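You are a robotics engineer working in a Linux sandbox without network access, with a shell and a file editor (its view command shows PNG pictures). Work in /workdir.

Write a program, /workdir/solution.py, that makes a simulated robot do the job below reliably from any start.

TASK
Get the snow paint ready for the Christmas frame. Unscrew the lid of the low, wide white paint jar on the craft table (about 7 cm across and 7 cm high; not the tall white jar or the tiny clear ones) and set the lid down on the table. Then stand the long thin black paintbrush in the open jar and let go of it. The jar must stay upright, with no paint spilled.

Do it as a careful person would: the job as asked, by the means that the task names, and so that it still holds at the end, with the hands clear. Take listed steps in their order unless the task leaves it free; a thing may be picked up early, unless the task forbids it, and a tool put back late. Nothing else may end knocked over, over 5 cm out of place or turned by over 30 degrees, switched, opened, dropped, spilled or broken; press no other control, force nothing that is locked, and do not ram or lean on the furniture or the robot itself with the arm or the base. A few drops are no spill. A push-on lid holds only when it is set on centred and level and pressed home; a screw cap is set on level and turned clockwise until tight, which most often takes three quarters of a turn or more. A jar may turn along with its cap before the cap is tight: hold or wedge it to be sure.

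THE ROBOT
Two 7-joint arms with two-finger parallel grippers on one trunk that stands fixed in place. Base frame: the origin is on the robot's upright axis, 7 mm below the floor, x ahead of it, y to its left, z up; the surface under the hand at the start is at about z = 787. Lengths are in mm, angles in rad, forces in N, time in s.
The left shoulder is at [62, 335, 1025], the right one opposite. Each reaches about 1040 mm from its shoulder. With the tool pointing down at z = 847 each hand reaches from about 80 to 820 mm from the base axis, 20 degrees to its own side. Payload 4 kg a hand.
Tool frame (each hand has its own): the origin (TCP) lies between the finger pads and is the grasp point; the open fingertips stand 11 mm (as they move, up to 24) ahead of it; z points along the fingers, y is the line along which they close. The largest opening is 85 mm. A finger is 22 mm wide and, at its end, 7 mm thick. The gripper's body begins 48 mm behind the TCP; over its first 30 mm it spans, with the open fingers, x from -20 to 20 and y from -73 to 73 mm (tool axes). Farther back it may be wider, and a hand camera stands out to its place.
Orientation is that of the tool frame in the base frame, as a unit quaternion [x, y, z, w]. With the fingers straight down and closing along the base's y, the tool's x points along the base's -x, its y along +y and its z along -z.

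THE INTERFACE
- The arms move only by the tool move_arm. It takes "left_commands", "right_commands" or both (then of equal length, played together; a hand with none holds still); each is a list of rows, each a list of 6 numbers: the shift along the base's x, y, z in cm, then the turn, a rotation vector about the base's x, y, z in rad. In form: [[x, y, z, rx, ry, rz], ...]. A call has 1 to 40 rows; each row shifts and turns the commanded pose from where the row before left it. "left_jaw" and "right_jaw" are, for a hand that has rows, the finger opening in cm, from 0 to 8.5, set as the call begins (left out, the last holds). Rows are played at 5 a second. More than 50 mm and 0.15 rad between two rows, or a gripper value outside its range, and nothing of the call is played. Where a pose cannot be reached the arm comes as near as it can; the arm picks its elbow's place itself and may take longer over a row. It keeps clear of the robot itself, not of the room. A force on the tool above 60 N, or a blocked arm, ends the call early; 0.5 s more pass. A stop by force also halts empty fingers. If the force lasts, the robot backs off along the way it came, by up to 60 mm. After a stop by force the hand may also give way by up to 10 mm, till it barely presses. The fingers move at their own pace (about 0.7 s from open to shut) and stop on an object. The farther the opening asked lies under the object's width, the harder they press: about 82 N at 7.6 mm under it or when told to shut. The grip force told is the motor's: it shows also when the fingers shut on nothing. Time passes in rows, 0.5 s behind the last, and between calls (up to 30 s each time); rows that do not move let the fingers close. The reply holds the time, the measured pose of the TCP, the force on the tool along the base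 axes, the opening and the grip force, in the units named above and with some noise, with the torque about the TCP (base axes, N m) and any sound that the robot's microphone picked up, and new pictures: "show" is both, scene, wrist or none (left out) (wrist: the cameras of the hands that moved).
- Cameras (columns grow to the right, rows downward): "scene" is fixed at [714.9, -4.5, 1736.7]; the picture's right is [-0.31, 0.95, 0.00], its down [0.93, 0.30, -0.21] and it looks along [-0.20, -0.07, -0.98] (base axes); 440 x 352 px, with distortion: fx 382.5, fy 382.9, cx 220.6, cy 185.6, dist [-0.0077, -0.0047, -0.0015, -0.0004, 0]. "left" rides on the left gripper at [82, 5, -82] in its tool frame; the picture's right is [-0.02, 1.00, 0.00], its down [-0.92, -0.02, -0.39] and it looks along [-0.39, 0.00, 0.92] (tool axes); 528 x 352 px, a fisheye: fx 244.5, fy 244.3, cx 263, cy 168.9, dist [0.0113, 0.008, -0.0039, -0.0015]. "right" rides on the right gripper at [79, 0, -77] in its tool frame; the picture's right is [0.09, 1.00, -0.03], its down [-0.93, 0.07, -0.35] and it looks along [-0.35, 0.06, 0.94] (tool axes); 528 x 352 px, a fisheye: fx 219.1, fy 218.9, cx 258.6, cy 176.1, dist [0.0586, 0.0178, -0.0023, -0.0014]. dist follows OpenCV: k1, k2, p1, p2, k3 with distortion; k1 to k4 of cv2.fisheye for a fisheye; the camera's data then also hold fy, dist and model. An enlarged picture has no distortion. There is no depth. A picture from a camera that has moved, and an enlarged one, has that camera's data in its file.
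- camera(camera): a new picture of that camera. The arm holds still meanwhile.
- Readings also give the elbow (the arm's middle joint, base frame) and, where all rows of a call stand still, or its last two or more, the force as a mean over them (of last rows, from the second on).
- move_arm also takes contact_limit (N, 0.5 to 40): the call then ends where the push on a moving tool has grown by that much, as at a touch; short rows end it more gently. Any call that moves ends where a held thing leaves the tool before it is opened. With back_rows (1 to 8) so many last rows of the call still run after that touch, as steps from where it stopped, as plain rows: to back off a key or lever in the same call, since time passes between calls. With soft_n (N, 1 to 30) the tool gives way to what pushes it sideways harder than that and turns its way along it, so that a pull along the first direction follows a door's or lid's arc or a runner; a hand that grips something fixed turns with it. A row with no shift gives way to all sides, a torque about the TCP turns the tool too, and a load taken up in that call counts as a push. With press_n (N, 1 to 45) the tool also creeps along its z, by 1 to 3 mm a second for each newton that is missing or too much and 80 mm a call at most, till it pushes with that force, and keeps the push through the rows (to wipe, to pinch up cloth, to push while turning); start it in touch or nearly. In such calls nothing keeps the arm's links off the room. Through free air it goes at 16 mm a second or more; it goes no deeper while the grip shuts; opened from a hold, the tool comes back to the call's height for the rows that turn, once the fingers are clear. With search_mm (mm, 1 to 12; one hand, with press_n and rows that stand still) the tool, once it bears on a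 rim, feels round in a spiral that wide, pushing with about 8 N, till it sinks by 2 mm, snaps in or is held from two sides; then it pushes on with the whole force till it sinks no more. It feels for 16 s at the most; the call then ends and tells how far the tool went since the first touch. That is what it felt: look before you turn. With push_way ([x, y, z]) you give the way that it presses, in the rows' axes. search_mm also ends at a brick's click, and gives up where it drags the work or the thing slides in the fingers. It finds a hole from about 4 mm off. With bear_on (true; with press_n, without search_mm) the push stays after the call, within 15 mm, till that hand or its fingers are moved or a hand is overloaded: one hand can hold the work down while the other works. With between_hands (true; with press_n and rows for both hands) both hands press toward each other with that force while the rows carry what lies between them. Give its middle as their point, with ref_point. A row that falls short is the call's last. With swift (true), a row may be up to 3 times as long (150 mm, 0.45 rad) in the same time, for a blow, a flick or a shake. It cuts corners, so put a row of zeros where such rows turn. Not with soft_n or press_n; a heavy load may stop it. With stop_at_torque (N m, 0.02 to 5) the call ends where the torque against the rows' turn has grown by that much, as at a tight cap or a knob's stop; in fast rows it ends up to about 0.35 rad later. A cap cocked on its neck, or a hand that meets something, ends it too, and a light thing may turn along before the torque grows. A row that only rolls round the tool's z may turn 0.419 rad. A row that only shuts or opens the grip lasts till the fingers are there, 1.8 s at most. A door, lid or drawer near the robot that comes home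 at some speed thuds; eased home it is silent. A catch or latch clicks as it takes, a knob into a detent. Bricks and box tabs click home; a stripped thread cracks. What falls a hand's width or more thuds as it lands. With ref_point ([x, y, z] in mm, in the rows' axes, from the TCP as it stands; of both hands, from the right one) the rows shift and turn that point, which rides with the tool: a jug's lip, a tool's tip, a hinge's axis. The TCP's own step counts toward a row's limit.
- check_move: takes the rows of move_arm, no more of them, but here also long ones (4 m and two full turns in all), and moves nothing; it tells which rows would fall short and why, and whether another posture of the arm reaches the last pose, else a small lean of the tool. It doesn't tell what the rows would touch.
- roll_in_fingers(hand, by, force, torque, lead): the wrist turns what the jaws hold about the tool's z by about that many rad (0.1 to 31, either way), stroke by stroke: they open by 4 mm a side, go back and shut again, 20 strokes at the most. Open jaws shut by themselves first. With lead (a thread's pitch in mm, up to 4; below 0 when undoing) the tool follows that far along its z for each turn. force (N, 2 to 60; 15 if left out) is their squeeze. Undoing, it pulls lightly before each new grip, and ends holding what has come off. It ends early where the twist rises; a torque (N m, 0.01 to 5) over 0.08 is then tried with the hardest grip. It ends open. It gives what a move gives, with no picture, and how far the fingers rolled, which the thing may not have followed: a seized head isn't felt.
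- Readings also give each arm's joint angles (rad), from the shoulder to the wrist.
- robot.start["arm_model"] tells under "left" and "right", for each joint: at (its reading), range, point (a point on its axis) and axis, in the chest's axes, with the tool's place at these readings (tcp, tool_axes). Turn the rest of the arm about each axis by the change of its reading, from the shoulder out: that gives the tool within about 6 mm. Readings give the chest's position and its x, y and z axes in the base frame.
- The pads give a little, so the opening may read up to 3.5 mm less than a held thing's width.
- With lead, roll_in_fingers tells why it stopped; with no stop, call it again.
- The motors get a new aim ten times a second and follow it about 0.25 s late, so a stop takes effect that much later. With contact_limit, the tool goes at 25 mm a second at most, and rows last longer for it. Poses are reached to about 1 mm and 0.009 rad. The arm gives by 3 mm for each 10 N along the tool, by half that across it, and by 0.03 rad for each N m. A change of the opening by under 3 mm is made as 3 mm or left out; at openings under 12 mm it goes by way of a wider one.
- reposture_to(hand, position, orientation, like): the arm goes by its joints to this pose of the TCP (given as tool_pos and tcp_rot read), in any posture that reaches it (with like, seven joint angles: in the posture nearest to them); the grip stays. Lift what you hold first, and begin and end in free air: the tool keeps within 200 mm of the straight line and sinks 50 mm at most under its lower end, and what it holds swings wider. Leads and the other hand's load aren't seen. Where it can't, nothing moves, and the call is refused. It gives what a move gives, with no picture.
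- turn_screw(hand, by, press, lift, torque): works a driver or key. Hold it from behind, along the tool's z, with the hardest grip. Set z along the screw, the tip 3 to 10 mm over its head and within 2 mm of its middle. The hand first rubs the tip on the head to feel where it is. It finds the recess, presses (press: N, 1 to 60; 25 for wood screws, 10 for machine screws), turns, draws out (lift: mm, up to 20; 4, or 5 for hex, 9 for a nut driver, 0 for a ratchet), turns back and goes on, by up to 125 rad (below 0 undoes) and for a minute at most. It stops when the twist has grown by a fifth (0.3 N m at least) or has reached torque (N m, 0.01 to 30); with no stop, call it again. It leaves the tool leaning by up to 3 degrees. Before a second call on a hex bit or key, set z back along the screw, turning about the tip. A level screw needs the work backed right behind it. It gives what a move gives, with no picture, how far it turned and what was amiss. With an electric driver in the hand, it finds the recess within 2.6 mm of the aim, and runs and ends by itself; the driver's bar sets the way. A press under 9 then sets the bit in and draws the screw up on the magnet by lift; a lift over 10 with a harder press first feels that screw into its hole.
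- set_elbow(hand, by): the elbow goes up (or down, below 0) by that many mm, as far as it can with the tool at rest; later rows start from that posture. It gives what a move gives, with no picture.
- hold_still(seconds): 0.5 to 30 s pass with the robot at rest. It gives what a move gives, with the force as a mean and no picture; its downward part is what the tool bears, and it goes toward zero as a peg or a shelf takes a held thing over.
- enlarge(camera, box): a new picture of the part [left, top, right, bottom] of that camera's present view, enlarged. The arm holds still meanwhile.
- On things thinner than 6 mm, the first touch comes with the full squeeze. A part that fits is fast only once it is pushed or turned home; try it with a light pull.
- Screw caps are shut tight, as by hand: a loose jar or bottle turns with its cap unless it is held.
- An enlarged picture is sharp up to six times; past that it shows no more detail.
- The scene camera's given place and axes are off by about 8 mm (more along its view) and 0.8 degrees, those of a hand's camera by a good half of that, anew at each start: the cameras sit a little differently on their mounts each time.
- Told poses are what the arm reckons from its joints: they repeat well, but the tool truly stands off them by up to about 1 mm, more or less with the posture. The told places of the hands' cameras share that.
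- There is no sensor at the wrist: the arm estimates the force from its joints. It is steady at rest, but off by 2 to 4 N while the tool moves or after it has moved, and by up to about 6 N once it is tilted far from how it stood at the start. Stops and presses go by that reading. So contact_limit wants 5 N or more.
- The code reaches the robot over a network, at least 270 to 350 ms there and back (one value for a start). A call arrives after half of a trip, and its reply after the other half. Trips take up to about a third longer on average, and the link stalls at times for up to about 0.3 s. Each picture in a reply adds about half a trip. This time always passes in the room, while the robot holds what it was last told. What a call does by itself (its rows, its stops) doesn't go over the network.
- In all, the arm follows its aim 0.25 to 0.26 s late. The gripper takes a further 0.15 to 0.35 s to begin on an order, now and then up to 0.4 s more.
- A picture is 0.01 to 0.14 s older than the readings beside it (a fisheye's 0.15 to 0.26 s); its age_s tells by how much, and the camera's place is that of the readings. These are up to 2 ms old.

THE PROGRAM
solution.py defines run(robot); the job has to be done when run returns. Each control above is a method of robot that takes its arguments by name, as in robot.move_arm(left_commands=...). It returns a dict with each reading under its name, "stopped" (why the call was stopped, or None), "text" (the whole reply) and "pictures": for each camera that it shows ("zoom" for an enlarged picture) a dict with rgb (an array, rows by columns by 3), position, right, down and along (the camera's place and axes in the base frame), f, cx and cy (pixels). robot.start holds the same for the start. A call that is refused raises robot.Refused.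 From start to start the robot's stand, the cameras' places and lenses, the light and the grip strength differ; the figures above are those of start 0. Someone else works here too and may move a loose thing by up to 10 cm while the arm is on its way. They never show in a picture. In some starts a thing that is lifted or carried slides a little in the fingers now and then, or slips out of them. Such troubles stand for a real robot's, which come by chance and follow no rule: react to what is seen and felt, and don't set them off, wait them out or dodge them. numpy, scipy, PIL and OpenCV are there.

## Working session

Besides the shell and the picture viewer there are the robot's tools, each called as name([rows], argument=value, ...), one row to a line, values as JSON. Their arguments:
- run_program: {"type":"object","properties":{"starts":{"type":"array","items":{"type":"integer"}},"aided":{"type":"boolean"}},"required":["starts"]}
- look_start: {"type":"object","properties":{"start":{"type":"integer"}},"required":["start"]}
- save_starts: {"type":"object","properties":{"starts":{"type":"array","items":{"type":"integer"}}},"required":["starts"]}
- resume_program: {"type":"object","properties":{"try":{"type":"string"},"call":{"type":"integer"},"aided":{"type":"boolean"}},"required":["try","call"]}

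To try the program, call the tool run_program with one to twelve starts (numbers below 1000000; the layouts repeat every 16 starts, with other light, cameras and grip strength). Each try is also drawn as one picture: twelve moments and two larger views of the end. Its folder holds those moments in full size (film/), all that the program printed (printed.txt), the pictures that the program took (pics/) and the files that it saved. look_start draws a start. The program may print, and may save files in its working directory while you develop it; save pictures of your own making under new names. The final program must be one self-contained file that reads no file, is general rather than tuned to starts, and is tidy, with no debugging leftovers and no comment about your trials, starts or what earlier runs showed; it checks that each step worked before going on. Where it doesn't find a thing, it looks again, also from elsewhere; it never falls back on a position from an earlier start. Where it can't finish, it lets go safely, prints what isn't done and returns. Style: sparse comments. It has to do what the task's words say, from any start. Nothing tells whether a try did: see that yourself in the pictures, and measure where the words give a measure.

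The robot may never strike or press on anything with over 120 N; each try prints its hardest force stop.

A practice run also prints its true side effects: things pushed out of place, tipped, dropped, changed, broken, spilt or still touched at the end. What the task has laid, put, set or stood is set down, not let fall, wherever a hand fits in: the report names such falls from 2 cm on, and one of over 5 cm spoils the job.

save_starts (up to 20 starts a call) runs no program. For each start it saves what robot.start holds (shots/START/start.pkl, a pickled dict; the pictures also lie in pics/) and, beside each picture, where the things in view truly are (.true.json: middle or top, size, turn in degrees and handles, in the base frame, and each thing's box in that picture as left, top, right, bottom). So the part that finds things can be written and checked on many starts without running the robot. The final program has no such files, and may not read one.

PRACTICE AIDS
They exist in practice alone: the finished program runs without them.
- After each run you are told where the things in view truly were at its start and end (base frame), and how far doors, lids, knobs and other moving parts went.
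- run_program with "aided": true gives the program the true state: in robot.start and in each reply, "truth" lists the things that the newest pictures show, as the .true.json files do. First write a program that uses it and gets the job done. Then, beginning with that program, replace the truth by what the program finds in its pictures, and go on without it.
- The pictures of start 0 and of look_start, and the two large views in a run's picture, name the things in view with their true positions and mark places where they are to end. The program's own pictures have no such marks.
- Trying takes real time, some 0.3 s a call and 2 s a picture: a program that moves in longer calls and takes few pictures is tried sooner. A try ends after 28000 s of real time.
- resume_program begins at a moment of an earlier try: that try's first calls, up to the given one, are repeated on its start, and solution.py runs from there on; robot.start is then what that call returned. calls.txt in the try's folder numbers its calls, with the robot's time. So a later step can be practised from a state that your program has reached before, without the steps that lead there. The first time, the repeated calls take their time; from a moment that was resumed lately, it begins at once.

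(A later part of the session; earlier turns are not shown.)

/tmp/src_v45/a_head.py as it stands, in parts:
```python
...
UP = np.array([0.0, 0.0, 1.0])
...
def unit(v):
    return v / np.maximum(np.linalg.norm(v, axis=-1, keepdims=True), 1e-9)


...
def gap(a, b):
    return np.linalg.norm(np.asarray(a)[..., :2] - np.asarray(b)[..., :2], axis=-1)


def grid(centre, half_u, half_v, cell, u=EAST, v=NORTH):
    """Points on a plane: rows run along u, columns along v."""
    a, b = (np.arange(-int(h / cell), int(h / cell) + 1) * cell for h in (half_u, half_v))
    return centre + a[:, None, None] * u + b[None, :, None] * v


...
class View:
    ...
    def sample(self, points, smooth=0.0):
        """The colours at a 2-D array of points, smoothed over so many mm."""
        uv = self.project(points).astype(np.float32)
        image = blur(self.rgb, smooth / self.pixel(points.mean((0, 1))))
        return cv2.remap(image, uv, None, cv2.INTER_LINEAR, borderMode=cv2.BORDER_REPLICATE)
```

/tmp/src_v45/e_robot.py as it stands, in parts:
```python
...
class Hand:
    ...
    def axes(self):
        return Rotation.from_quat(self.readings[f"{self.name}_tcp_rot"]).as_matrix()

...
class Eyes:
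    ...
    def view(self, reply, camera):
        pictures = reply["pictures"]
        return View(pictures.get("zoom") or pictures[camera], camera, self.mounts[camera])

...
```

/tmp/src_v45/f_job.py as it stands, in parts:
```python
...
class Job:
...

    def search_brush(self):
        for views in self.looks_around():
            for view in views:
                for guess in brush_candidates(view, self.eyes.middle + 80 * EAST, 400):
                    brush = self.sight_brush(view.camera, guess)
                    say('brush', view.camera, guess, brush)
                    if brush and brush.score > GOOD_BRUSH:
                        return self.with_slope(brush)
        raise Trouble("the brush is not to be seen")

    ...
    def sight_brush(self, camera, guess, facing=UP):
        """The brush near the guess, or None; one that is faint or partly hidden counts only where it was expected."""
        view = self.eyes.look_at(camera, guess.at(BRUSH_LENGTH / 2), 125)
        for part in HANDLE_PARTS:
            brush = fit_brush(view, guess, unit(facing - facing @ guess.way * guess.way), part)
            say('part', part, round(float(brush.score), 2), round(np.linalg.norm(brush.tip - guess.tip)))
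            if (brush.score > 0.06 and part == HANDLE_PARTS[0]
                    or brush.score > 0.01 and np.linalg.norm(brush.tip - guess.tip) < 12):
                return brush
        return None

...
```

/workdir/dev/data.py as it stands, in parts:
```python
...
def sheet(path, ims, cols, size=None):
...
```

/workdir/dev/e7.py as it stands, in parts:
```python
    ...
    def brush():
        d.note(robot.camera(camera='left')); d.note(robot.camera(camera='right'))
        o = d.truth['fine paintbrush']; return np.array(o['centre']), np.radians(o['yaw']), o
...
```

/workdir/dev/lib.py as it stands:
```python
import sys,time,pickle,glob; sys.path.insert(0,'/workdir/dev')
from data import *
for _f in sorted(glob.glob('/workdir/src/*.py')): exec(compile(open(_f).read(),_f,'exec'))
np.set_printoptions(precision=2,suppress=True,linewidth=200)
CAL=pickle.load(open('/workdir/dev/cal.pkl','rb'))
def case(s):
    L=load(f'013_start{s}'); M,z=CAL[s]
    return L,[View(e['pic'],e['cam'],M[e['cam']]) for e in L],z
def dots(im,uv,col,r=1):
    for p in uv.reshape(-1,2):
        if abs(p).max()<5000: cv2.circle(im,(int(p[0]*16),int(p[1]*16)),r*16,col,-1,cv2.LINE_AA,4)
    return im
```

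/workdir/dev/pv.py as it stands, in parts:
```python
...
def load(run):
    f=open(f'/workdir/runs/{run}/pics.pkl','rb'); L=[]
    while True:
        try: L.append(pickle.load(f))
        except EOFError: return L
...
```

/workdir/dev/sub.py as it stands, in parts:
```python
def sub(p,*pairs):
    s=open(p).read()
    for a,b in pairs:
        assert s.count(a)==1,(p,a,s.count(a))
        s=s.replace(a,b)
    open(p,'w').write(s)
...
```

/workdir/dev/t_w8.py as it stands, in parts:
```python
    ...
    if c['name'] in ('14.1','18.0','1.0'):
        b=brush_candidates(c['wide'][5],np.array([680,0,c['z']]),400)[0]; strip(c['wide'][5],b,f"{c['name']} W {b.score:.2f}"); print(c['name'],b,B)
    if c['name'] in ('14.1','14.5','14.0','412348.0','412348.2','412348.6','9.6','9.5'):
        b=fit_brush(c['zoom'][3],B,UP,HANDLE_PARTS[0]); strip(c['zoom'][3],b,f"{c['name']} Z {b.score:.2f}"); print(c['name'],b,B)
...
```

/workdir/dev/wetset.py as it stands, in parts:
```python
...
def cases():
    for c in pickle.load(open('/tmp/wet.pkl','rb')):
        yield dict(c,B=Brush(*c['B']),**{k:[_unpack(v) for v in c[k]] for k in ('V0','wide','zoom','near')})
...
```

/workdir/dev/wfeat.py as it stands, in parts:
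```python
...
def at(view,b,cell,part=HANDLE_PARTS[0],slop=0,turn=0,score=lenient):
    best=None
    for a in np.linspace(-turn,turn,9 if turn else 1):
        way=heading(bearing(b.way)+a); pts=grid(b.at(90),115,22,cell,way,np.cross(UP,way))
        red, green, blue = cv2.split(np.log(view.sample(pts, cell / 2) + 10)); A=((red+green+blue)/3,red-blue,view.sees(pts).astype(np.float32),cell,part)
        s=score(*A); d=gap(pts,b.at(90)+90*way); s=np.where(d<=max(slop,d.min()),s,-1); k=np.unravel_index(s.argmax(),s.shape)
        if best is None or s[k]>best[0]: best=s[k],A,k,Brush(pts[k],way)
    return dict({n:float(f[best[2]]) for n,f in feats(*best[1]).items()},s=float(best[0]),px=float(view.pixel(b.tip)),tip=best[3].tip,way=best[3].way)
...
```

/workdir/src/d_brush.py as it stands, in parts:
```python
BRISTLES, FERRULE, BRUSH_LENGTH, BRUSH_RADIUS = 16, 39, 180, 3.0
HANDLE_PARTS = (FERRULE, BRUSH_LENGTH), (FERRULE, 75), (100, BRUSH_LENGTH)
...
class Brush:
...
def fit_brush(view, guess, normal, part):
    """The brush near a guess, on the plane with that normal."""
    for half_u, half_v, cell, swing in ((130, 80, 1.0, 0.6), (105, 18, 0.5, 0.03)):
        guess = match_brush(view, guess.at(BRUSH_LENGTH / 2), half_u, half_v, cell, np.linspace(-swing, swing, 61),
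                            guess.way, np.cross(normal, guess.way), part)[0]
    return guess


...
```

View /workdir/v/a.png

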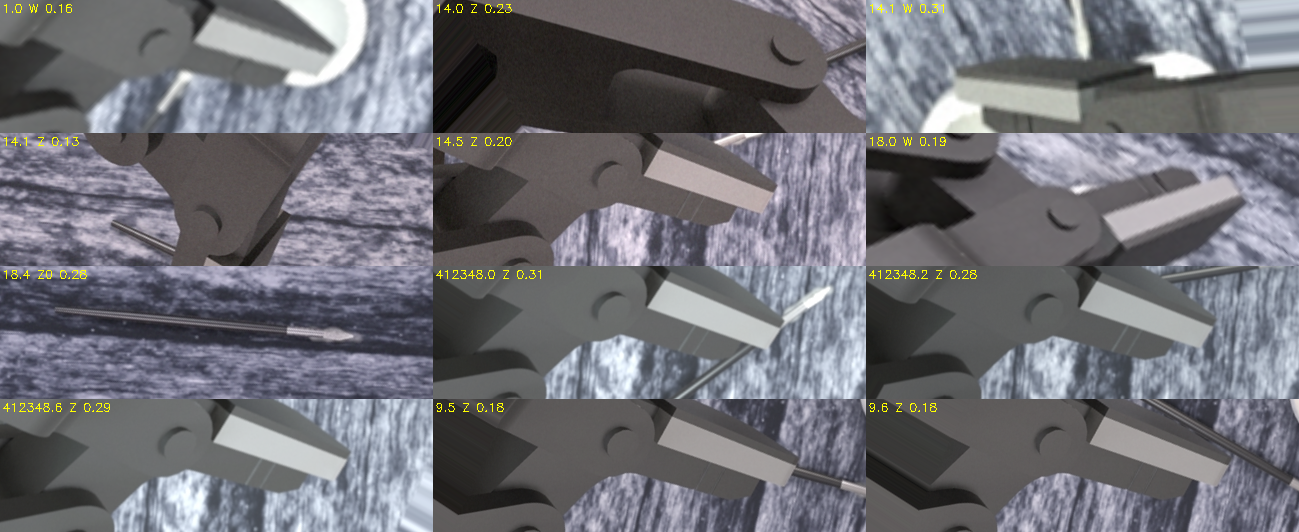

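```bash
cd /workdir; cat src/a_head.py src/e_robot.py
```

```text
"""Unscrew the snow paint jar, set its lid down and stand the thin black brush in it."""
import itertools
from contextlib import suppress
from dataclasses import dataclass

import cv2
import numpy as np
from scipy import ndimage
from scipy.optimize import least_squares
from scipy.spatial.transform import Rotation

UP = np.array([0.0, 0.0, 1.0])
EAST, NORTH = np.eye(3)[:2]


def unit(v):
    return v / np.maximum(np.linalg.norm(v, axis=-1, keepdims=True), 1e-9)


def heading(yaw):
    return np.stack([np.cos(yaw), np.sin(yaw), np.zeros_like(yaw)], -1)


def bearing(v):
    return float(np.arctan2(v[1], v[0]))


def wrap(angle):
    return (angle + np.pi) % (2 * np.pi) - np.pi


def gap(a, b):
    return np.linalg.norm(np.asarray(a)[..., :2] - np.asarray(b)[..., :2], axis=-1)


def grid(centre, half_u, half_v, cell, u=EAST, v=NORTH):
    """Points on a plane: rows run along u, columns along v."""
    a, b = (np.arange(-int(h / cell), int(h / cell) + 1) * cell for h in (half_u, half_v))
    return centre + a[:, None, None] * u + b[None, :, None] * v


def blur(image, sigma):
    return cv2.GaussianBlur(image, (0, 0), sigma) if sigma > 0.3 else image


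def warp(image, matrix):
    return cv2.warpAffine(image, matrix, image.shape[1::-1], borderMode=cv2.BORDER_REPLICATE)


def peak_offset(before, at, after):
    return 0.5 * (after - before) / np.maximum(2 * at - before - after, 1e-9)


class View:
    """A picture with its camera; `mount` is that camera's shared pose correction."""

    def __init__(self, picture, camera, mount):
        self.camera, self.mount = camera, mount
        self.rgb = np.asarray(picture["rgb"], np.float32)
        self.size = np.array(self.rgb.shape[1::-1])
        self.told_at = np.array(picture["position"], float)
        self.told_axes = np.array([picture[k] for k in ("right", "down", "along")], float)
        self.focal = np.array([picture["f"], picture.get("fy", picture["f"])], float)
        self.middle = np.array([picture["cx"], picture["cy"]], float)
        self.fisheye = picture.get("model") == "fisheye"
        self.dist = np.r_[picture.get("dist", []), np.zeros(5)][:5]

    def frame(self, mount=None):
        mount = self.mount if mount is None else mount
        return (self.told_at + mount[:3] @ self.told_axes,
                Rotation.from_rotvec(mount[3:]).as_matrix() @ self.told_axes)

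    @property
    def eye(self):
        return self.frame()[0]

    def local(self, points):
        eye, axes = self.frame()
        return (points - eye) @ axes.T

    def project(self, points):
        x, y, z = np.moveaxis(self.local(points), -1, 0)
        k = self.dist
        if self.fisheye:
            r = np.hypot(x, y) + 1e-9
            t = np.minimum(np.arctan2(r, z), 1.4)
            scale = t * np.polyval([k[3], k[2], k[1], k[0], 1], t * t) / r
            x, y, seen = x * scale, y * scale, t < 1.05
        else:
            x, y = x / np.maximum(z, 1), y / np.maximum(z, 1)
            r2 = x * x + y * y
            scale = np.polyval([k[4], k[1], k[0], 1], r2)
            x, y = (x * scale + 2 * k[2] * x * y + k[3] * (r2 + 2 * x * x),
                    y * scale + 2 * k[3] * x * y + k[2] * (r2 + 2 * y * y))
            seen = (z > 1) & (r2 < 4)
        return np.where(seen[..., None], np.stack([x, y], -1) * self.focal + self.middle, -1e4)

    def sees(self, points):
        uv = self.project(points)
        return ((uv > 3) & (uv < self.size - 4)).all(-1)

    def pixel(self, point):
        """The width of a pixel in mm at that point."""
        return np.linalg.norm(point - self.eye, axis=-1) / self.focal[0]

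    def sample(self, points, smooth=0.0):
        """The colours at a 2-D array of points, smoothed over so many mm."""
        uv = self.project(points).astype(np.float32)
        image = blur(self.rgb, smooth / self.pixel(points.mean((0, 1))))
        return cv2.remap(image, uv, None, cv2.INTER_LINEAR, borderMode=cv2.BORDER_REPLICATE)



CAMERAS = "scene", "left", "right"
WRIST, WIDE_OPEN = 310, 85
ARM_SPAN = np.array([310, 708])
PAD_CORNER = np.array([-11, 0, 23.6])
HAND_SHAPE = np.array([(x, y * half, z) for z, half in ((20, 22), (-20, 55), (-60, 75))
                       for x in (-15, 15) for y in np.linspace(-1, 1, 7)])
POSTURES = {"left": [0.8, 0.95, 0.6, 2.2, 0.6, -1.5, -0.5], "right": [0.1, 0.7, -0.5, 1.3, 0.4, 1.3, -1.3]}


class Trouble(Exception):
    """A step can't be done."""


def tool_axes(yaw, tilt):
    """Jaws level, fingers tilted from straight down toward the yaw."""
    ahead = heading(yaw)
    x, z = np.cos(tilt) * ahead + np.sin(tilt) * UP, np.sin(tilt) * ahead - np.cos(tilt) * UP
    return np.column_stack([x, np.cross(z, x), z])


def row(rise=0.0, turn=0.0):
    return [0, 0, rise / 10, 0, 0, turn]


class Hand:
    """One arm and its gripper; `readings` is shared between the hands."""

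    def __init__(self, robot, readings, name):
        self.robot, self.readings, self.name = robot, readings, name
        side = 1 if name == "left" else -1
        self.shoulder = np.array([62, 335 * side, 1025])
        self.middle_yaw = -0.5 * side
        self.jaw = WIDE_OPEN
        self.postured = False

    @property
    def position(self):
        return np.array(self.readings[f"{self.name}_tool_pos"], float)

    @property
    def axes(self):
        return Rotation.from_quat(self.readings[f"{self.name}_tcp_rot"]).as_matrix()

    @property
    def attitude(self):
        x, y, z = self.axes.T
        return np.array([self.own_yaw(bearing(y) + np.pi / 2), np.arctan2(x[2], -z[2])])

    @property
    def opening(self):
        return self.readings[f"{self.name}_opening"]

    @property
    def holds(self):
        return self.opening > self.jaw + 2 and self.readings[f"{self.name}_grasp_force"] > 5

    def own_yaw(self, yaw):
        """The same heading within the wrist's range."""
        return self.middle_yaw + wrap(yaw - self.middle_yaw)

    def into_reach(self, position, attitude=(0, 0)):
        """The level shift that makes a pose neither too near for the arm nor too far."""
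        wrist = position - WRIST * tool_axes(*attitude)[:, 2] - self.shoulder
        distance, limits = np.linalg.norm(wrist[:2]), np.sqrt(np.maximum(ARM_SPAN ** 2 - wrist[2] ** 2, 0))
        return (np.clip(distance, *limits) - distance) * heading(bearing(wrist))

    def rows_to(self, position, attitude, step):
        shift, swing = position - self.position, attitude - self.attitude
        roll = Rotation.from_matrix(tool_axes(*self.attitude).T @ self.axes).as_rotvec()
        count = int(max(np.linalg.norm(shift) / step, (np.linalg.norm(swing) + np.linalg.norm(roll)) / 0.13)) + 1
        frames = [Rotation.from_matrix(tool_axes(*attitude - rest * swing)) * Rotation.from_rotvec(rest * roll)
                  for rest in np.linspace(1, 0, count + 1)]
        return [np.r_[shift / count / 10, (b * a.inv()).as_rotvec()].tolist() for a, b in zip(frames, frames[1:])]

    def reaches(self, position, attitude):
        rows = self.rows_to(position, attitude, 50)[:40]
        return "every row is in reach" in self.robot.check_move(**{f"{self.name}_commands": rows})["text"]

    def play(self, rows, jaw=None, **options):
        """Play the rows; False if a touch or a lost grip stopped them."""
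        if jaw is not None:
            self.jaw = float(min(jaw, WIDE_OPEN))
            options[f"{self.name}_jaw"] = self.jaw / 10
        for first in range(0, len(rows), 40):
            self.readings.update(self.robot.move_arm(**{f"{self.name}_commands": rows[first:first + 40]}, **options))
            if self.readings["stopped"]:
                return False
        return True

    def go(self, position, attitude=None, step=35, **options):
        """Move straight to a pose; False if the tool didn't get there."""
        attitude = self.attitude if attitude is None else np.array(attitude)
        return (self.play(self.rows_to(position, attitude, step), **options)
                and np.linalg.norm(self.position - position) < 5
                and np.abs(wrap(self.attitude - attitude)).max() < 0.06)

    def travel(self, position, attitude, **options):
        """Like go, through free air; the first time it also gives the arm its working posture."""
        if not self.postured:
            with suppress(self.robot.Refused):
                self.readings.update(self.robot.reposture_to(
                    hand=self.name, position=position.tolist(), like=POSTURES[self.name],
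                    orientation=Rotation.from_matrix(tool_axes(*attitude)).as_quat().tolist()))
                self.postured = True
        return self.go(position, attitude, **options)

    def rise_to(self, height):
        return self.position[2] > height - 5 or self.go(np.r_[self.position[:2], height], step=15)

    def lower_to_touch(self, height):
        self.go(np.r_[self.position[:2], height], step=2, contact_limit=6)

    def set_jaw(self, width):
        self.play([row()], jaw=width)


class Eyes:
    """The cameras, and what they tell of the table."""

    def __init__(self, robot):
        self.robot = robot
        self.mounts = {camera: np.zeros(6) for camera in CAMERAS}
        self.overview = [self.view(robot.start, camera) for camera in CAMERAS]
        self.middle = np.array([600, 0, rough_table_height(self.overview)])
        self.table_points = None

    @property
    def table(self):
        return self.middle[2]

    def view(self, reply, camera):
        pictures = reply["pictures"]
        return View(pictures.get("zoom") or pictures[camera], camera, self.mounts[camera])

    def look(self, camera):
        return self.view(self.robot.camera(camera=camera), camera)

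    def look_at(self, camera, point, radius):
        wide = self.look(camera)
        half = radius / wide.pixel(point)
        if half > 150 or not wide.sees(point):
            return wide
        middle = np.clip(wide.project(point), half, wide.size - half)
        box = np.r_[middle - half, middle + half].astype(int).tolist()
        return self.view(self.robot.enlarge(camera=camera, box=box), camera)

    def measure_table(self, more_views, reaches):
        for reach in reaches:
            points = calibrate(self.overview + more_views, self.mounts, self.middle, reach)
            if len(points) < 20:
                raise Trouble("the cameras don't agree on the table top")
            self.table_points, self.middle[2] = points, points[0, 2]
```

```bash
cd /workdir; cat src/b_calib.py src/c_round.py
```

```text
MOUNT_DOUBT = np.array([5, 5, 12, 0.008, 0.008, 0.008])


def grain_matches(views, centre, reach):
    """Match patches of the table's grain between the views' top-down projections."""
    cell, half = 2.0, 14
    span = int(reach / cell)
    points = grid(centre, 330, 450, cell)
    spots = list(itertools.product(*(range(half + span, n - half - span, 20) for n in points.shape[:2])))
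    maps = []
    for view in views:
        grey = np.log(view.sample(points, 0.8).mean(-1) + 20)
        steep = unit(view.eye - points)[..., 2] > 0.4
        usable = ndimage.minimum_filter(view.sees(points) & steep, 2 * half + 1)
        maps.append((blur(grey, 0.8) - blur(grey, 3.0), usable))
    matches = []
    for a, b in itertools.combinations(range(len(views)), 2):
        found = []
        for i, j in spots:
            if not (maps[a][1][i, j] and maps[b][1][i, j]):
                continue
            patch = maps[a][0][i - half:i + half + 1, j - half:j + half + 1]
            wide = half + span
            fit = cv2.matchTemplate(maps[b][0][i - wide:i + wide + 1, j - wide:j + wide + 1],
                                    patch, cv2.TM_CCOEFF_NORMED)
            r, c = np.unravel_index(fit.argmax(), fit.shape)
            if fit[r, c] > 0.65 and 0 < r < 2 * span and 0 < c < 2 * span:
                shift = [r - span + peak_offset(*fit[r - 1:r + 2, c]),
                         c - span + peak_offset(*fit[r, c - 1:c + 2]), 0]
                found.append((points[i, j], points[i, j] + cell * np.array(shift)))
        if len(found) >= 4:
            here, there = np.array(found).transpose(1, 0, 2)
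            noise = (0.5 + 0.2 * np.maximum(views[a].pixel(here), views[b].pixel(here)))[:, None]
            matches.append((a, views[a].local(here), b, views[b].local(there), noise))
    return matches


def calibrate(views, mounts, centre, reach):
    """Correct the camera mounts in place; give the points of the table top on which the views agree."""
    matches = grain_matches(views, centre, reach)
    if not matches:
        return np.empty((0, 3))
    names = list(mounts)
    doubt = np.concatenate([MOUNT_DOUBT * (1 if name == "scene" else 0.6) for name in names])

    def landings(x):
        frames = [view.frame(x[:-1].reshape(-1, 6)[names.index(view.camera)]) for view in views]

        def land(k, rays):
            eye, axes = frames[k]
            rays = rays @ axes
            return eye + rays * (x[-1] - eye[2]) / rays[:, 2:]
        return np.concatenate([[land(a, p), land(b, q)] for a, p, b, q, _ in matches], 1)

    def misses(x):
        return np.subtract(*landings(x))[:, :2] / noise

    noise = np.concatenate([match[-1] for match in matches])
    x = np.r_[np.concatenate([mounts[name] for name in names]), centre[2]]
    for scale in np.geomspace(reach / 2, 0.7, 6):
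        weight = 1 / (1 + (misses(x) ** 2).sum(1, keepdims=True) / scale ** 2)
        x = least_squares(lambda y: np.r_[(misses(y) * weight).ravel(), y[:-1] / doubt],
                          x, x_scale=np.r_[doubt, 5], max_nfev=4).x
    for name, fix in zip(names, x[:-1].reshape(-1, 6)):
        mounts[name][:] = fix
    return landings(x)[0, np.linalg.norm(misses(x), axis=1) < 1.5]


def rough_table_height(views):
    """The height at which the views' top-down projections agree best."""
    def agreement(z):
        points = grid(np.array([600.0, 0.0, z]), 250, 400, 5.0)
        maps = []
        for view in views:
            grey = np.log(view.sample(points, 3.0).mean(-1) + 20)
            maps.append(np.clip(blur(grey, 1.5) - blur(grey, 7), -0.3, 0.3) * view.sees(points))
        return sum((a * b).sum() for a, b in itertools.combinations(maps, 2))
    return float(max(np.arange(700, 870, 10), key=agreement))


def free_room(views, table_points):
    """Points on the table top, and how far each is from any thing or edge."""
    cell = 3.0
    points = grid(table_points.mean(0), 400, 550, cell)
    top = np.zeros(points.shape[:2], np.uint8)
    cv2.fillConvexPoly(top, cv2.convexHull(np.int32((table_points - points[0, 0])[:, 1::-1] / cell)), 1)
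    bare = top > 0
    for view in views:
        seen = view.sees(points) & (top > 0)
        red, green, blue = cv2.split(np.log(view.sample(points, 2.0) + 15))
        light, tint = (red + green + blue) / 3, np.dstack([red - blue, green - blue])
        coloured = np.linalg.norm(tint - np.median(tint[seen], 0), axis=-1) > 0.25
        pale = light > np.percentile(light[seen], [50, 99.8]) @ [0.25, 0.75]
        things = ndimage.binary_opening(coloured, np.ones((2, 2))) | ndimage.binary_opening(pale, np.ones((4, 4)))
        bare &= ~(seen & things)
    return points[bare], cell * ndimage.distance_transform_edt(bare)[bare]


def turned(*corners):
    """Radius and height samples of a solid of revolution, from its (height, radius) corners."""
    heights, radii = np.array(corners, float).T
    levels = np.union1d(heights, np.arange(heights[0], heights[-1], 2.0))
    return np.interp(levels, heights, radii), levels


BODY = (0, 27.5), (10, 34.2), (41, 34.2), (50, 27.2)
SHUT_JAR = turned(*BODY, (51, 32), (65.3, 32), (66.3, 31))
OPEN_JAR = turned(*BODY, (56.2, 27.2))
LID_TOP = turned((14, 32), (15.5, 31.5))


@dataclass
class Round:
    foot: np.ndarray
    scale: float = 1.0
    score: float = 0.0


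def clearance(eye, points, shape, foot, scale):
    """How far the sight lines through the points pass outside the shape."""
    radii, levels = shape
    rays = (points - eye)[..., None, :]
    crossings = eye + rays * ((foot[2] + scale * levels - eye[2]) / rays[..., 2])[..., None]
    return (gap(crossings, foot) - scale * radii).min(-1)


def outline(view, shape, foot, scale, window):
    """Along spokes round the expected shape: the sharpest fall in brightness and its contrast."""
    middle = foot + UP * shape[1][-1] * scale / 2
    sight = unit(middle - view.eye)
    across = unit(np.cross(sight, view.told_axes[1]))
    spokes = heading(np.linspace(0, 2 * np.pi, 72, endpoint=False)) @ [across, np.cross(sight, across), sight]
    points = middle + spokes[:, None] * np.arange(10, 70, 0.4)[:, None]
    soft = max(0.5, 0.4 * view.pixel(middle))
    grey = view.sample(points, soft).min(-1)
    near = np.abs(clearance(view.eye, points, shape, foot, scale)) < window + view.pixel(middle)
    spoke, edge = np.arange(len(spokes)), (-np.gradient(grey, axis=1) * near).argmax(1)
    inner, outer = (grey[spoke, np.clip(edge + side * int(6 * soft), 0, grey.shape[1] - 1)] for side in (-1, 1))
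    found = points[spoke, edge]
    return found, np.clip(2.5 * np.log((inner + 10) / (outer + 10)), 0, 1) * view.sees(found)


def fit_round(views, shape, guess, table, spread=(1.5, 0.03)):
    """Fit a white shape to its outlines; `spread` is the doubt in its foot's height and in its scale."""
    x = np.r_[guess.foot[:2], table, guess.scale]
    noise = [0.4 + 0.4 * view.pixel(guess.foot) for view in views]

    def misses(y, edges):
        return np.array([clearance(view.eye, points, shape, y[:3], y[3]) / n
                         for view, (points, _), n in zip(views, edges, noise)])

    for window in (14, 10, 6, 4, 2.5):
        edges = [outline(view, shape, x[:3], x[3], window) for view in views]
        weight = np.array([contrast for _, contrast in edges]) / (1 + (misses(x, edges) / window) ** 2) / 4
        x = least_squares(lambda y: np.r_[(misses(y, edges) * weight).ravel(), (y[2:] - [table, guess.scale]) / spread],
                          x, x_scale=[1, 1, 1, 0.02], max_nfev=5).x
    edges = [outline(view, shape, x[:3], x[3], 6) for view in views]
    agreed = np.array([contrast for _, contrast in edges]) * (np.abs(misses(x, edges)) < 2.5)
    seen = np.array([view.sees(points).mean() for view, (points, _) in zip(views, edges)])
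    best_views = sorted(agreed[seen > 0.6].mean(1) / seen[seen > 0.6])[-2:] or [0]
    return Round(x[:3], x[3], np.mean(best_views) - 4 * max(0, abs(x[3] - 1) - 0.06))


def find_round(views, shape, centre, reach):
    """Fits of the shape to the white blobs near the centre."""
    points = grid(centre + UP * shape[1][-1], reach, reach, 3.0)
    fits = []
    for view in views:
        white = ndimage.minimum_filter(view.sample(points, 1.5).min(-1), 5)
        blob = (blur(white, 4) - blur(white, 12)) * view.sees(points)
        peaks = (blob == ndimage.maximum_filter(blob, 15)) & (blob > 0)
        for spot in [*points[peaks][np.argsort(-blob[peaks])[:7]], centre]:
            if not any(gap(spot, fit.foot) < 8 for fit in fits):
                fits.append(fit_round(views, shape, Round(spot), centre[2], (4, 0.03)))
    return fits
```

```bash
cd /workdir/dev; cat > t_w9.py <<'E'
import pickle,numpy as np,sys
R=sum((pickle.load(open(f'/tmp/wf{i}.pkl','rb')) for i in (0,1)),[])
globals().update({k:np.array([r[k] for r in R]) for k in R[0]})
T=lambda x:np.tanh(np.maximum(x,.02))
def rep(nm,sc):
    out=nm.ljust(8)
    for kd,js in (('wide',(0,)),('wide',(1,)),('wide',(2,)),('wide',(5,)),('zoom',(0,)),('zoom',(1,)),('zoom',(2,)),('zoom',(3,)),('near',(0,1)),('near',(2,))):
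        m=(kind==kd)&np.isin(j,js); t=sc[m&(y==1)]; f=np.sort(sc[m&(y==0)])[::-1]
        out+=f" |{kd[0]}{js[0]} "+'/'.join(f'{100*v:.0f}' for v in np.percentile(t,[5,20,50]))+' F'+'/'.join(f'{100*v:.0f}' for v in f[[0,5]])
    print(out)
H=T(3*dark+ratio); plain=np.exp(-(uneven/.35)**2-(fdev/.2)**2)*seen**4
rep('old',H*T(step-2*tintd)*T(np.maximum(2.5*warm,2*dark.clip(0)*np.min([p7,pbey,sb],0)))*plain)
P=np.minimum(p9,pbey); E=np.exp(-((fdev+hdev)/.12)**2)
S=lambda painted:H*T(step-2*tintd)*T(np.maximum(2.5*warm,painted))*plain
rep('wetpl',S(2*P*E))
for k in (4,6,10): rep(f'd{k}',S(k*P*E*dark.clip(0)))
rep('dmin',S(2*E*np.minimum(P,2*dark)))
rep('dmin1',S(2*E*np.minimum(P,dark)))
rep('dmin3',S(3*E*np.minimum(P,dark)))
rep('sh',S(2*P*E*sharp.clip(0)))
rep('shmin',S(2*E*np.minimum(P,sharp)))
rep('dsh',S(6*P*dark.clip(0)*sharp.clip(0)))
rep('d',S(4*P*dark.clip(0)))
sc=S(2*P*E); m=(y==0)&(sc>.13)
print('false',np.percentile(dark[m],[0,50,90,100]),np.percentile(sharp[m],[0,50,90,100]))
m=(y==1)&(sc>.13); print('true',np.percentile(dark[m],[0,5,20,50]),np.percentile(sharp[m],[0,5,20,50]))
E
python3 t_w9.py
```

```text
old      |w0 1/2/4 F3/2 |w1 0/1/2 F3/1 |w2 1/1/2 F7/2 |w5 0/0/0 F3/2 |z0 2/3/7 F6/1 |z1 1/1/4 F4/1 |z2 1/1/4 F5/1 |z3 0/0/0 F4/1 |n0 0/1/1 F5/3 |n2 0/0/0 F4/2
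wetpl    |w0 4/15/26 F8/6 |w1 2/7/17 F24/10 |w2 1/6/20 F14/8 |w5 0/0/1 F23/15 |z0 30/39/45 F6/2 |z1 1/21/37 F4/2 |z2 5/10/28 F5/2 |z3 0/0/1 F28/14 |n0 3/10/26 F5/4 |n2 0/0/1 F4/2
d4       |w0 1/2/5 F3/2 |w1 0/3/8 F8/2 |w2 1/1/2 F7/3 |w5 0/0/0 F2/2 |z0 2/4/15 F6/1 |z1 1/8/27 F2/1 |z2 1/2/5 F5/1 |z3 0/0/0 F4/1 |n0 0/1/1 F5/3 |n2 0/0/0 F4/1
d6       |w0 1/2/7 F4/2 |w1 1/5/11 F12/2 |w2 1/1/3 F7/3 |w5 0/0/0 F4/2 |z0 2/5/22 F6/1 |z1 1/11/37 F4/1 |z2 1/3/6 F5/1 |z3 0/0/0 F4/2 |n0 0/1/1 F5/3 |n2 0/0/0 F4/1
d10      |w0 1/3/7 F6/4 |w1 1/8/18 F19/2 |w2 1/1/6 F10/3 |w5 0/0/0 F6/2 |z0 2/6/34 F6/1 |z1 1/18/48 F6/1 |z2 1/4/8 F5/2 |z3 0/0/0 F4/2 |n0 0/1/1 F5/3 |n2 0/0/0 F4/1
dmin     |w0 1/3/7 F6/4 |w1 1/7/12 F10/3 |w2 1/1/6 F8/3 |w5 0/0/0 F5/3 |z0 2/5/28 F6/1 |z1 1/18/37 F4/1 |z2 1/3/7 F5/2 |z3 0/0/0 F7/3 |n0 0/1/1 F5/4 |n2 0/0/0 F4/1
dmin1    |w0 1/2/5 F6/3 |w1 0/4/9 F10/2 |w2 1/1/4 F7/3 |w5 0/0/0 F4/2 |z0 2/3/15 F6/1 |z1 1/11/24 F4/1 |z2 1/2/6 F5/2 |z3 0/0/0 F5/2 |n0 0/1/1 F5/3 |n2 0/0/0 F4/1
dmin3    |w0 1/2/7 F8/3 |w1 1/6/13 F14/3 |w2 1/1/5 F10/3 |w5 0/0/0 F6/3 |z0 2/5/22 F6/1 |z1 1/16/33 F6/2 |z2 1/3/7 F5/2 |z3 0/0/0 F7/2 |n0 0/1/1 F5/3 |n2 0/0/0 F4/1
sh       |w0 2/11/21 F7/6 |w1 0/4/10 F25/5 |w2 0/4/12 F7/4 |w5 0/0/0 F29/8 |z0 24/32/41 F6/1 |z1 1/18/32 F3/1 |z2 2/7/19 F5/2 |z3 0/0/1 F15/10 |n0 1/6/20 F5/4 |n2 0/0/1 F4/2
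shmin    |w0 4/15/26 F8/6 |w1 1/7/16 F24/10 |w2 1/6/20 F14/8 |w5 0/0/1 F23/15 |z0 30/38/44 F6/2 |z1 1/21/37 F4/2 |z2 4/9/27 F5/2 |z3 0/0/1 F28/14 |n0 2/9/25 F5/4 |n2 0/0/1 F4/2
dsh      |w0 1/2/7 F7/3 |w1 0/5/13 F16/3 |w2 0/1/3 F7/3 |w5 0/0/0 F5/2 |z0 2/5/23 F6/1 |z1 1/18/37 F18/2 |z2 1/2/6 F12/2 |z3 0/0/0 F4/2 |n0 0/1/1 F5/3 |n2 0/0/0 F4/2
d        |w0 1/2/7 F8/6 |w1 1/6/14 F21/4 |w2 1/1/3 F7/5 |w5 0/0/0 F10/3 |z0 2/4/19 F6/2 |z1 1/14/30 F11/3 |z2 1/3/6 F8/3 |z3 0/0/0 F4/2 |n0 0/1/1 F5/3 |n2 0/0/0 F6/2
false [-0.08772136 -0.03281879 -0.00773977 -0.00211123] [0.35264301 0.47405887 1.119912   1.26354027]
true [-0.2440096  -0.0780211   0.00347109  0.10086084] [0.37181187 0.47180748 0.63072071 0.75590444]
```

```bash
cd /workdir/dev; cat > t_w10.py <<'E'
from wfeat import *
import pickle
R=sum((pickle.load(open(f'/tmp/wf{i}.pkl','rb')) for i in (0,1)),[])
T=lambda x:np.tanh(np.maximum(x,.02))
def sc(r):
    P=min(r['p9'],r['pbey']); E=np.exp(-((r['fdev']+r['hdev'])/.12)**2)
    return T(3*r['dark']+r['ratio'])*T(r['step']-2*r['tintd'])*T(max(2.5*r['warm'],2*P*E))*np.exp(-(r['uneven']/.35)**2-(r['fdev']/.2)**2)*r['seen']**4
F=sorted([r for r in R if not r['y'] and (r['kind'],r['j']) not in (('wide',5),('zoom',3))],key=lambda r:-sc(r))[:17]
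ims=[]
def strip(v,b,txt):
    im=v.sample(grid(b.at(80),40,130,0.6,np.cross(UP,b.way),b.way)); im=(255*(im/255)**.7).astype(np.uint8).copy(); cv2.putText(im,txt,(2,12),0,.4,(255,255,0)); cv2.circle(im,(350,66),2,(255,0,0)); ims.append(im)
for c in cases():
    if c['name']=='14.0':
        b=fit_brush(c['zoom'][3],c['B'],UP,HANDLE_PARTS[0]); print(b,{k:np.round(v,2) for k,v in at(c['zoom'][3],b,.5).items()}); strip(c['zoom'][3],b,'14.0')
    for r in F:
        if r['name']==c['name']: strip(c[r['kind']][r['j']],Brush(r['tip'],r['way']),f"{r['name']} {r['kind']}{r['j']} {sc(r):.2f}")
sheet('/workdir/v/a.png',ims,3)
E
python3 t_w10.py
```

```text
Brush(tip=array([ 550.9 , -288.1 ,  780.27]), way=array([0.63, 0.77, 0.  ]), score=np.float32(0.22521046)) {'uneven': np.float64(0.08), 'dark': np.float64(-0.01), 'ratio': np.float64(1.0), 'step': np.float64(0.94), 'tintd': np.float64(0.07), 'warm': np.float64(-0.01), 'p11': np.float64(0.25), 'fdev': np.float64(0.01), 'seen': np.float64(1.0), 'p7': np.float64(0.15), 'p9': np.float64(0.27), 'pbey': np.float64(0.28), 'pbey2': np.float64(0.11), 'sb': np.float64(-0.02), 'hs': np.float64(-0.0), 'hh': np.float64(1.07), 'htint': np.float64(0.0), 'sharp': np.float64(0.53), 'end': np.float64(-0.16), 'fdev2': np.float64(0.02), 'hdev': np.float64(0.01), 'rear': np.float64(0.11), 'uneven2': np.float64(0.14), 's': np.float64(0.12), 'px': np.float64(0.97), 'tip': array([ 550.9 , -288.1 ,  780.27]), 'way': array([0.63, 0.77, 0.  ])}
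```

View /workdir/v/a.png

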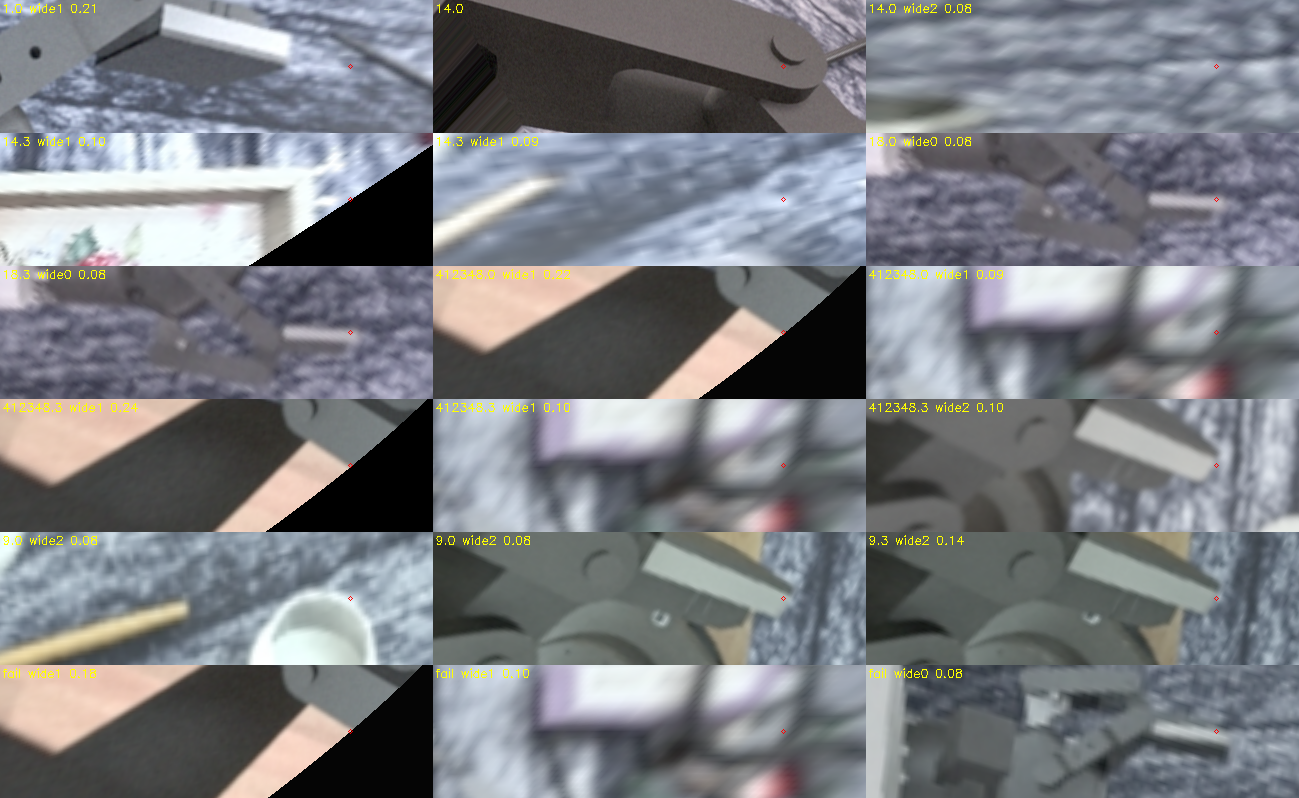

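```bash
cd /workdir/dev; cat > t_w11.py <<'E'
from wfeat import *
ims=[]
def strip(v,b,txt):
    im=v.sample(grid(b.at(80),40,130,0.6,np.cross(UP,b.way),b.way)); im=(255*(im/255)**.8).astype(np.uint8).copy(); cv2.putText(im,txt,(2,12),0,.4,(255,255,0)); ims.append(im)
for c in cases():
    if c['name'] in ('14.3','412348.5','412348.0','9.2','5.0','1.0','9.0'):
        for j,v in enumerate(c['near']):
            f=[fit_brush(v,c['B'],UP,p) for p in HANDLE_PARTS]
            strip(v,c['B'],f"{c['name']} "+' '.join(f"{b.score:.2f}@{gap(b.tip,c['B'].tip):.0f},{np.degrees(np.arccos(min(1,b.way@c['B'].way))):.0f}" for b in f))
sheet('/workdir/v/a.png',ims,3)
E
python3 t_w11.py
```

```text
(no output)
```

View /workdir/v/a.png

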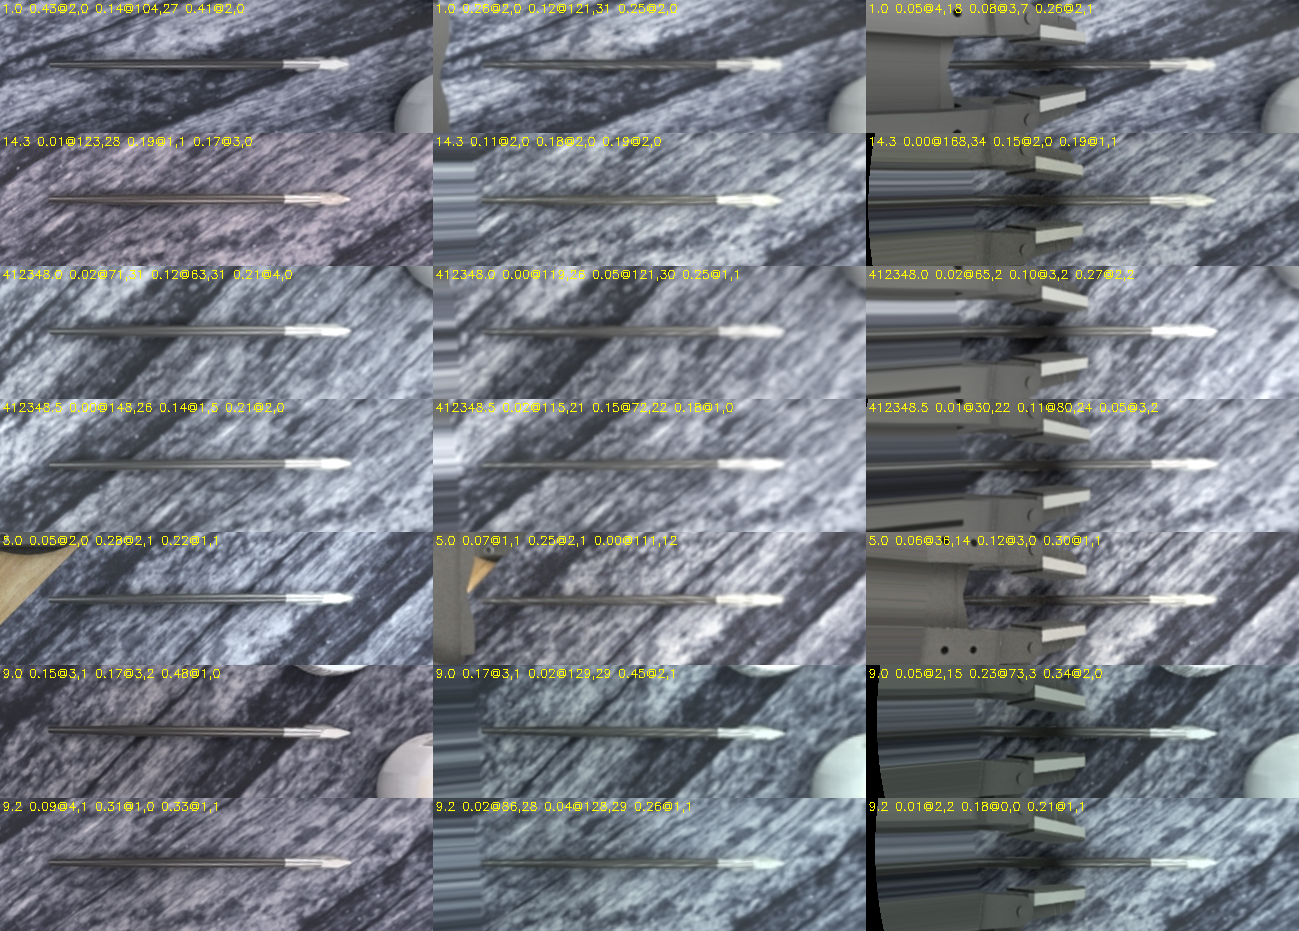

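```bash
cd /workdir && PYTHONPATH=dev python3 - <<'E'
from sub import sub
sub('src/e_robot.py',
("""    def own_yaw(self, yaw):
""","""    def hides(self, eye, point):
        \"\"\"Whether a finger is in that line of sight.\"\"\"
        finger = np.linspace([0, 45, -60], [0, self.opening / 2 + 4, 12], 8)
        fingers = self.position + np.r_[finger, finger * [1, -1, 1]] @ self.axes.T
        return np.linalg.norm(np.cross(fingers - eye, unit(point - eye)), axis=1).min() < 16

    def own_yaw(self, yaw):
"""))
sub('src/f_job.py',
("""    def search_brush(self):
""","""    def head_in_sight(self, view, brush):
        \"\"\"A finger's pale pad looks much like a head full of paint.\"\"\"
        return not any(hand.hides(view.eye, brush.at(BRISTLES)) for hand in (self.left, self.right))

    def search_brush(self):
"""),
("""                    brush = self.sight_brush(view.camera, guess)
""","""                    brush = self.head_in_sight(view, guess) and self.sight_brush(view.camera, guess)
"""),
("""            if (brush.score > 0.06 and part == HANDLE_PARTS[0]
""","""            if (brush.score > 0.06 and part == HANDLE_PARTS[0] and self.head_in_sight(view, brush)
"""))
E
cd dev; cat > t_w12.py <<'E'
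# false matches that survive the finger check; the hand's pose is rebuilt from its camera's
from wfeat import *
import pickle
R=sum((pickle.load(open(f'/tmp/wf{i}.pkl','rb')) for i in (0,1)),[])
T=lambda x:np.tanh(np.maximum(x,.02))
def sc(r):
    P=min(r['p9'],r['pbey']); E=np.exp(-((r['fdev']+r['hdev'])/.12)**2)
    return T(3*r['dark']+r['ratio'])*T(r['step']-2*r['tintd'])*T(max(2.5*r['warm'],2*P*E))*np.exp(-(r['uneven']/.35)**2-(r['fdev']/.2)**2)*r['seen']**4
A=load('049_start1'); print(A[5].keys(), A[5]['pic'].keys())
E
python3 t_w12.py; cat data.py spy.py
```

```text
dict_keys(['n', 'cam', 'pic', 'truth', 'state']) dict_keys(['position', 'right', 'down', 'along', 'f', 'cx', 'cy', 'fy', 'dist', 'model', 'age_s', 'rgb'])
import pickle, numpy as np, cv2
def load(run):
    out=[]; f=open(f'/workdir/runs/{run}/pics.pkl','rb')
    while True:
        try: out.append(pickle.load(f))
        except EOFError: return out
def sheet(path, ims, cols, size=None):
    ims=[np.clip(i,0,255).astype(np.uint8) for i in ims]
    ims=[np.dstack([i]*3) if i.ndim==2 else i for i in ims]
    if size: ims=[cv2.resize(i,None,fx=size/max(i.shape[:2]),fy=size/max(i.shape[:2]),interpolation=cv2.INTER_AREA) for i in ims]
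    H=max(i.shape[0] for i in ims);W=max(i.shape[1] for i in ims)
    M=np.zeros((H*((len(ims)+cols-1)//cols),W*cols,3),np.uint8)
    for k,i in enumerate(ims): M[k//cols*H:k//cols*H+i.shape[0],k%cols*W:k%cols*W+i.shape[1]]=i
    cv2.imwrite(path,M[...,::-1])

class Spy:
    """Development wrapper: logs calls, pictures and truth."""
    def __init__(s, robot):
        import pickle
        s._r = robot; s.start = robot.start; s.Refused = robot.Refused
        s._f = open('pics.pkl', 'wb'); s._t = open('trace.txt', 'w'); s._truth = {}; s._n = 0; s._last = robot.start; s._pk = pickle
        s._note('start', {}, robot.start)
    def _note(s, name, kw, r):
        if 'left_tool_pos' in r: s._last = r
        line = f"{s._n} {name} t={s._last['time']}"
        for h in ('left', 'right'):
            if name != 'check_move' and (h + '_commands' in kw or kw.get('hand') == h):
                line += f" {h[0].upper()} {r[h+'_tool_pos']} F{r[h+'_contact_force']} Mz{r[h+'_moment'][2]} o{r[h+'_opening']} g{r[h+'_grasp_force']} q{[round(v,1) for v in r[h+'_joint angles']]}"
        if name in ('camera', 'enlarge'): line += f" {kw}"
        if name == 'check_move': line += ' ' + r['text'][:150].replace('\n', '|')
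        if r['stopped']: line += ' STOP ' + r['stopped'][:110]
        for k in r:
            if 'sound' in k or 'heard' in k: line += f' {k}:{r[k]}'
        print(line.replace(', ', ','), file=s._t)
        for o in r.get('truth') or []:
            old = s._truth.get(o['name'])
            if old is None or max(abs(a - b) for a, b in zip(old['ref'], o['centre'])) > 1.5 or abs(old.get('yaw', 0) - o.get('yaw', 0)) > 3:
                if (old is not None and 'leaf' not in o['name']) or 'snow paint' in o['name'] or 'fine' in o['name']:
                    print('      TRUTH', o['name'], o['centre'], o.get('yaw'), o.get('tilt'), o.get('foot_top_z'), file=s._t)
                ref = o['centre']
            else: ref = old['ref']
            s._truth[o['name']] = dict(o, ref=ref, n=s._n)
        for c, p in r['pictures'].items():
            s._pk.dump(dict(n=s._n, cam=kw.get('camera', c), pic=p, truth=dict(s._truth), state={k: v for k, v in s._last.items() if k.startswith(('left', 'right', 'time'))}), s._f)
        s._f.flush(); s._t.flush()
    def say(s, *a):
        print('   #', *a, file=s._t); s._t.flush()
    def __getattr__(s, name):
        def call(**kw):
            s._n += 1
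            try: r = getattr(s._r, name)(**kw)
            except s.Refused as e:
                print(s._n, name, 'REFUSED', e, file=s._t); raise
            s._note(name, kw, r)
            return r
        return call
```

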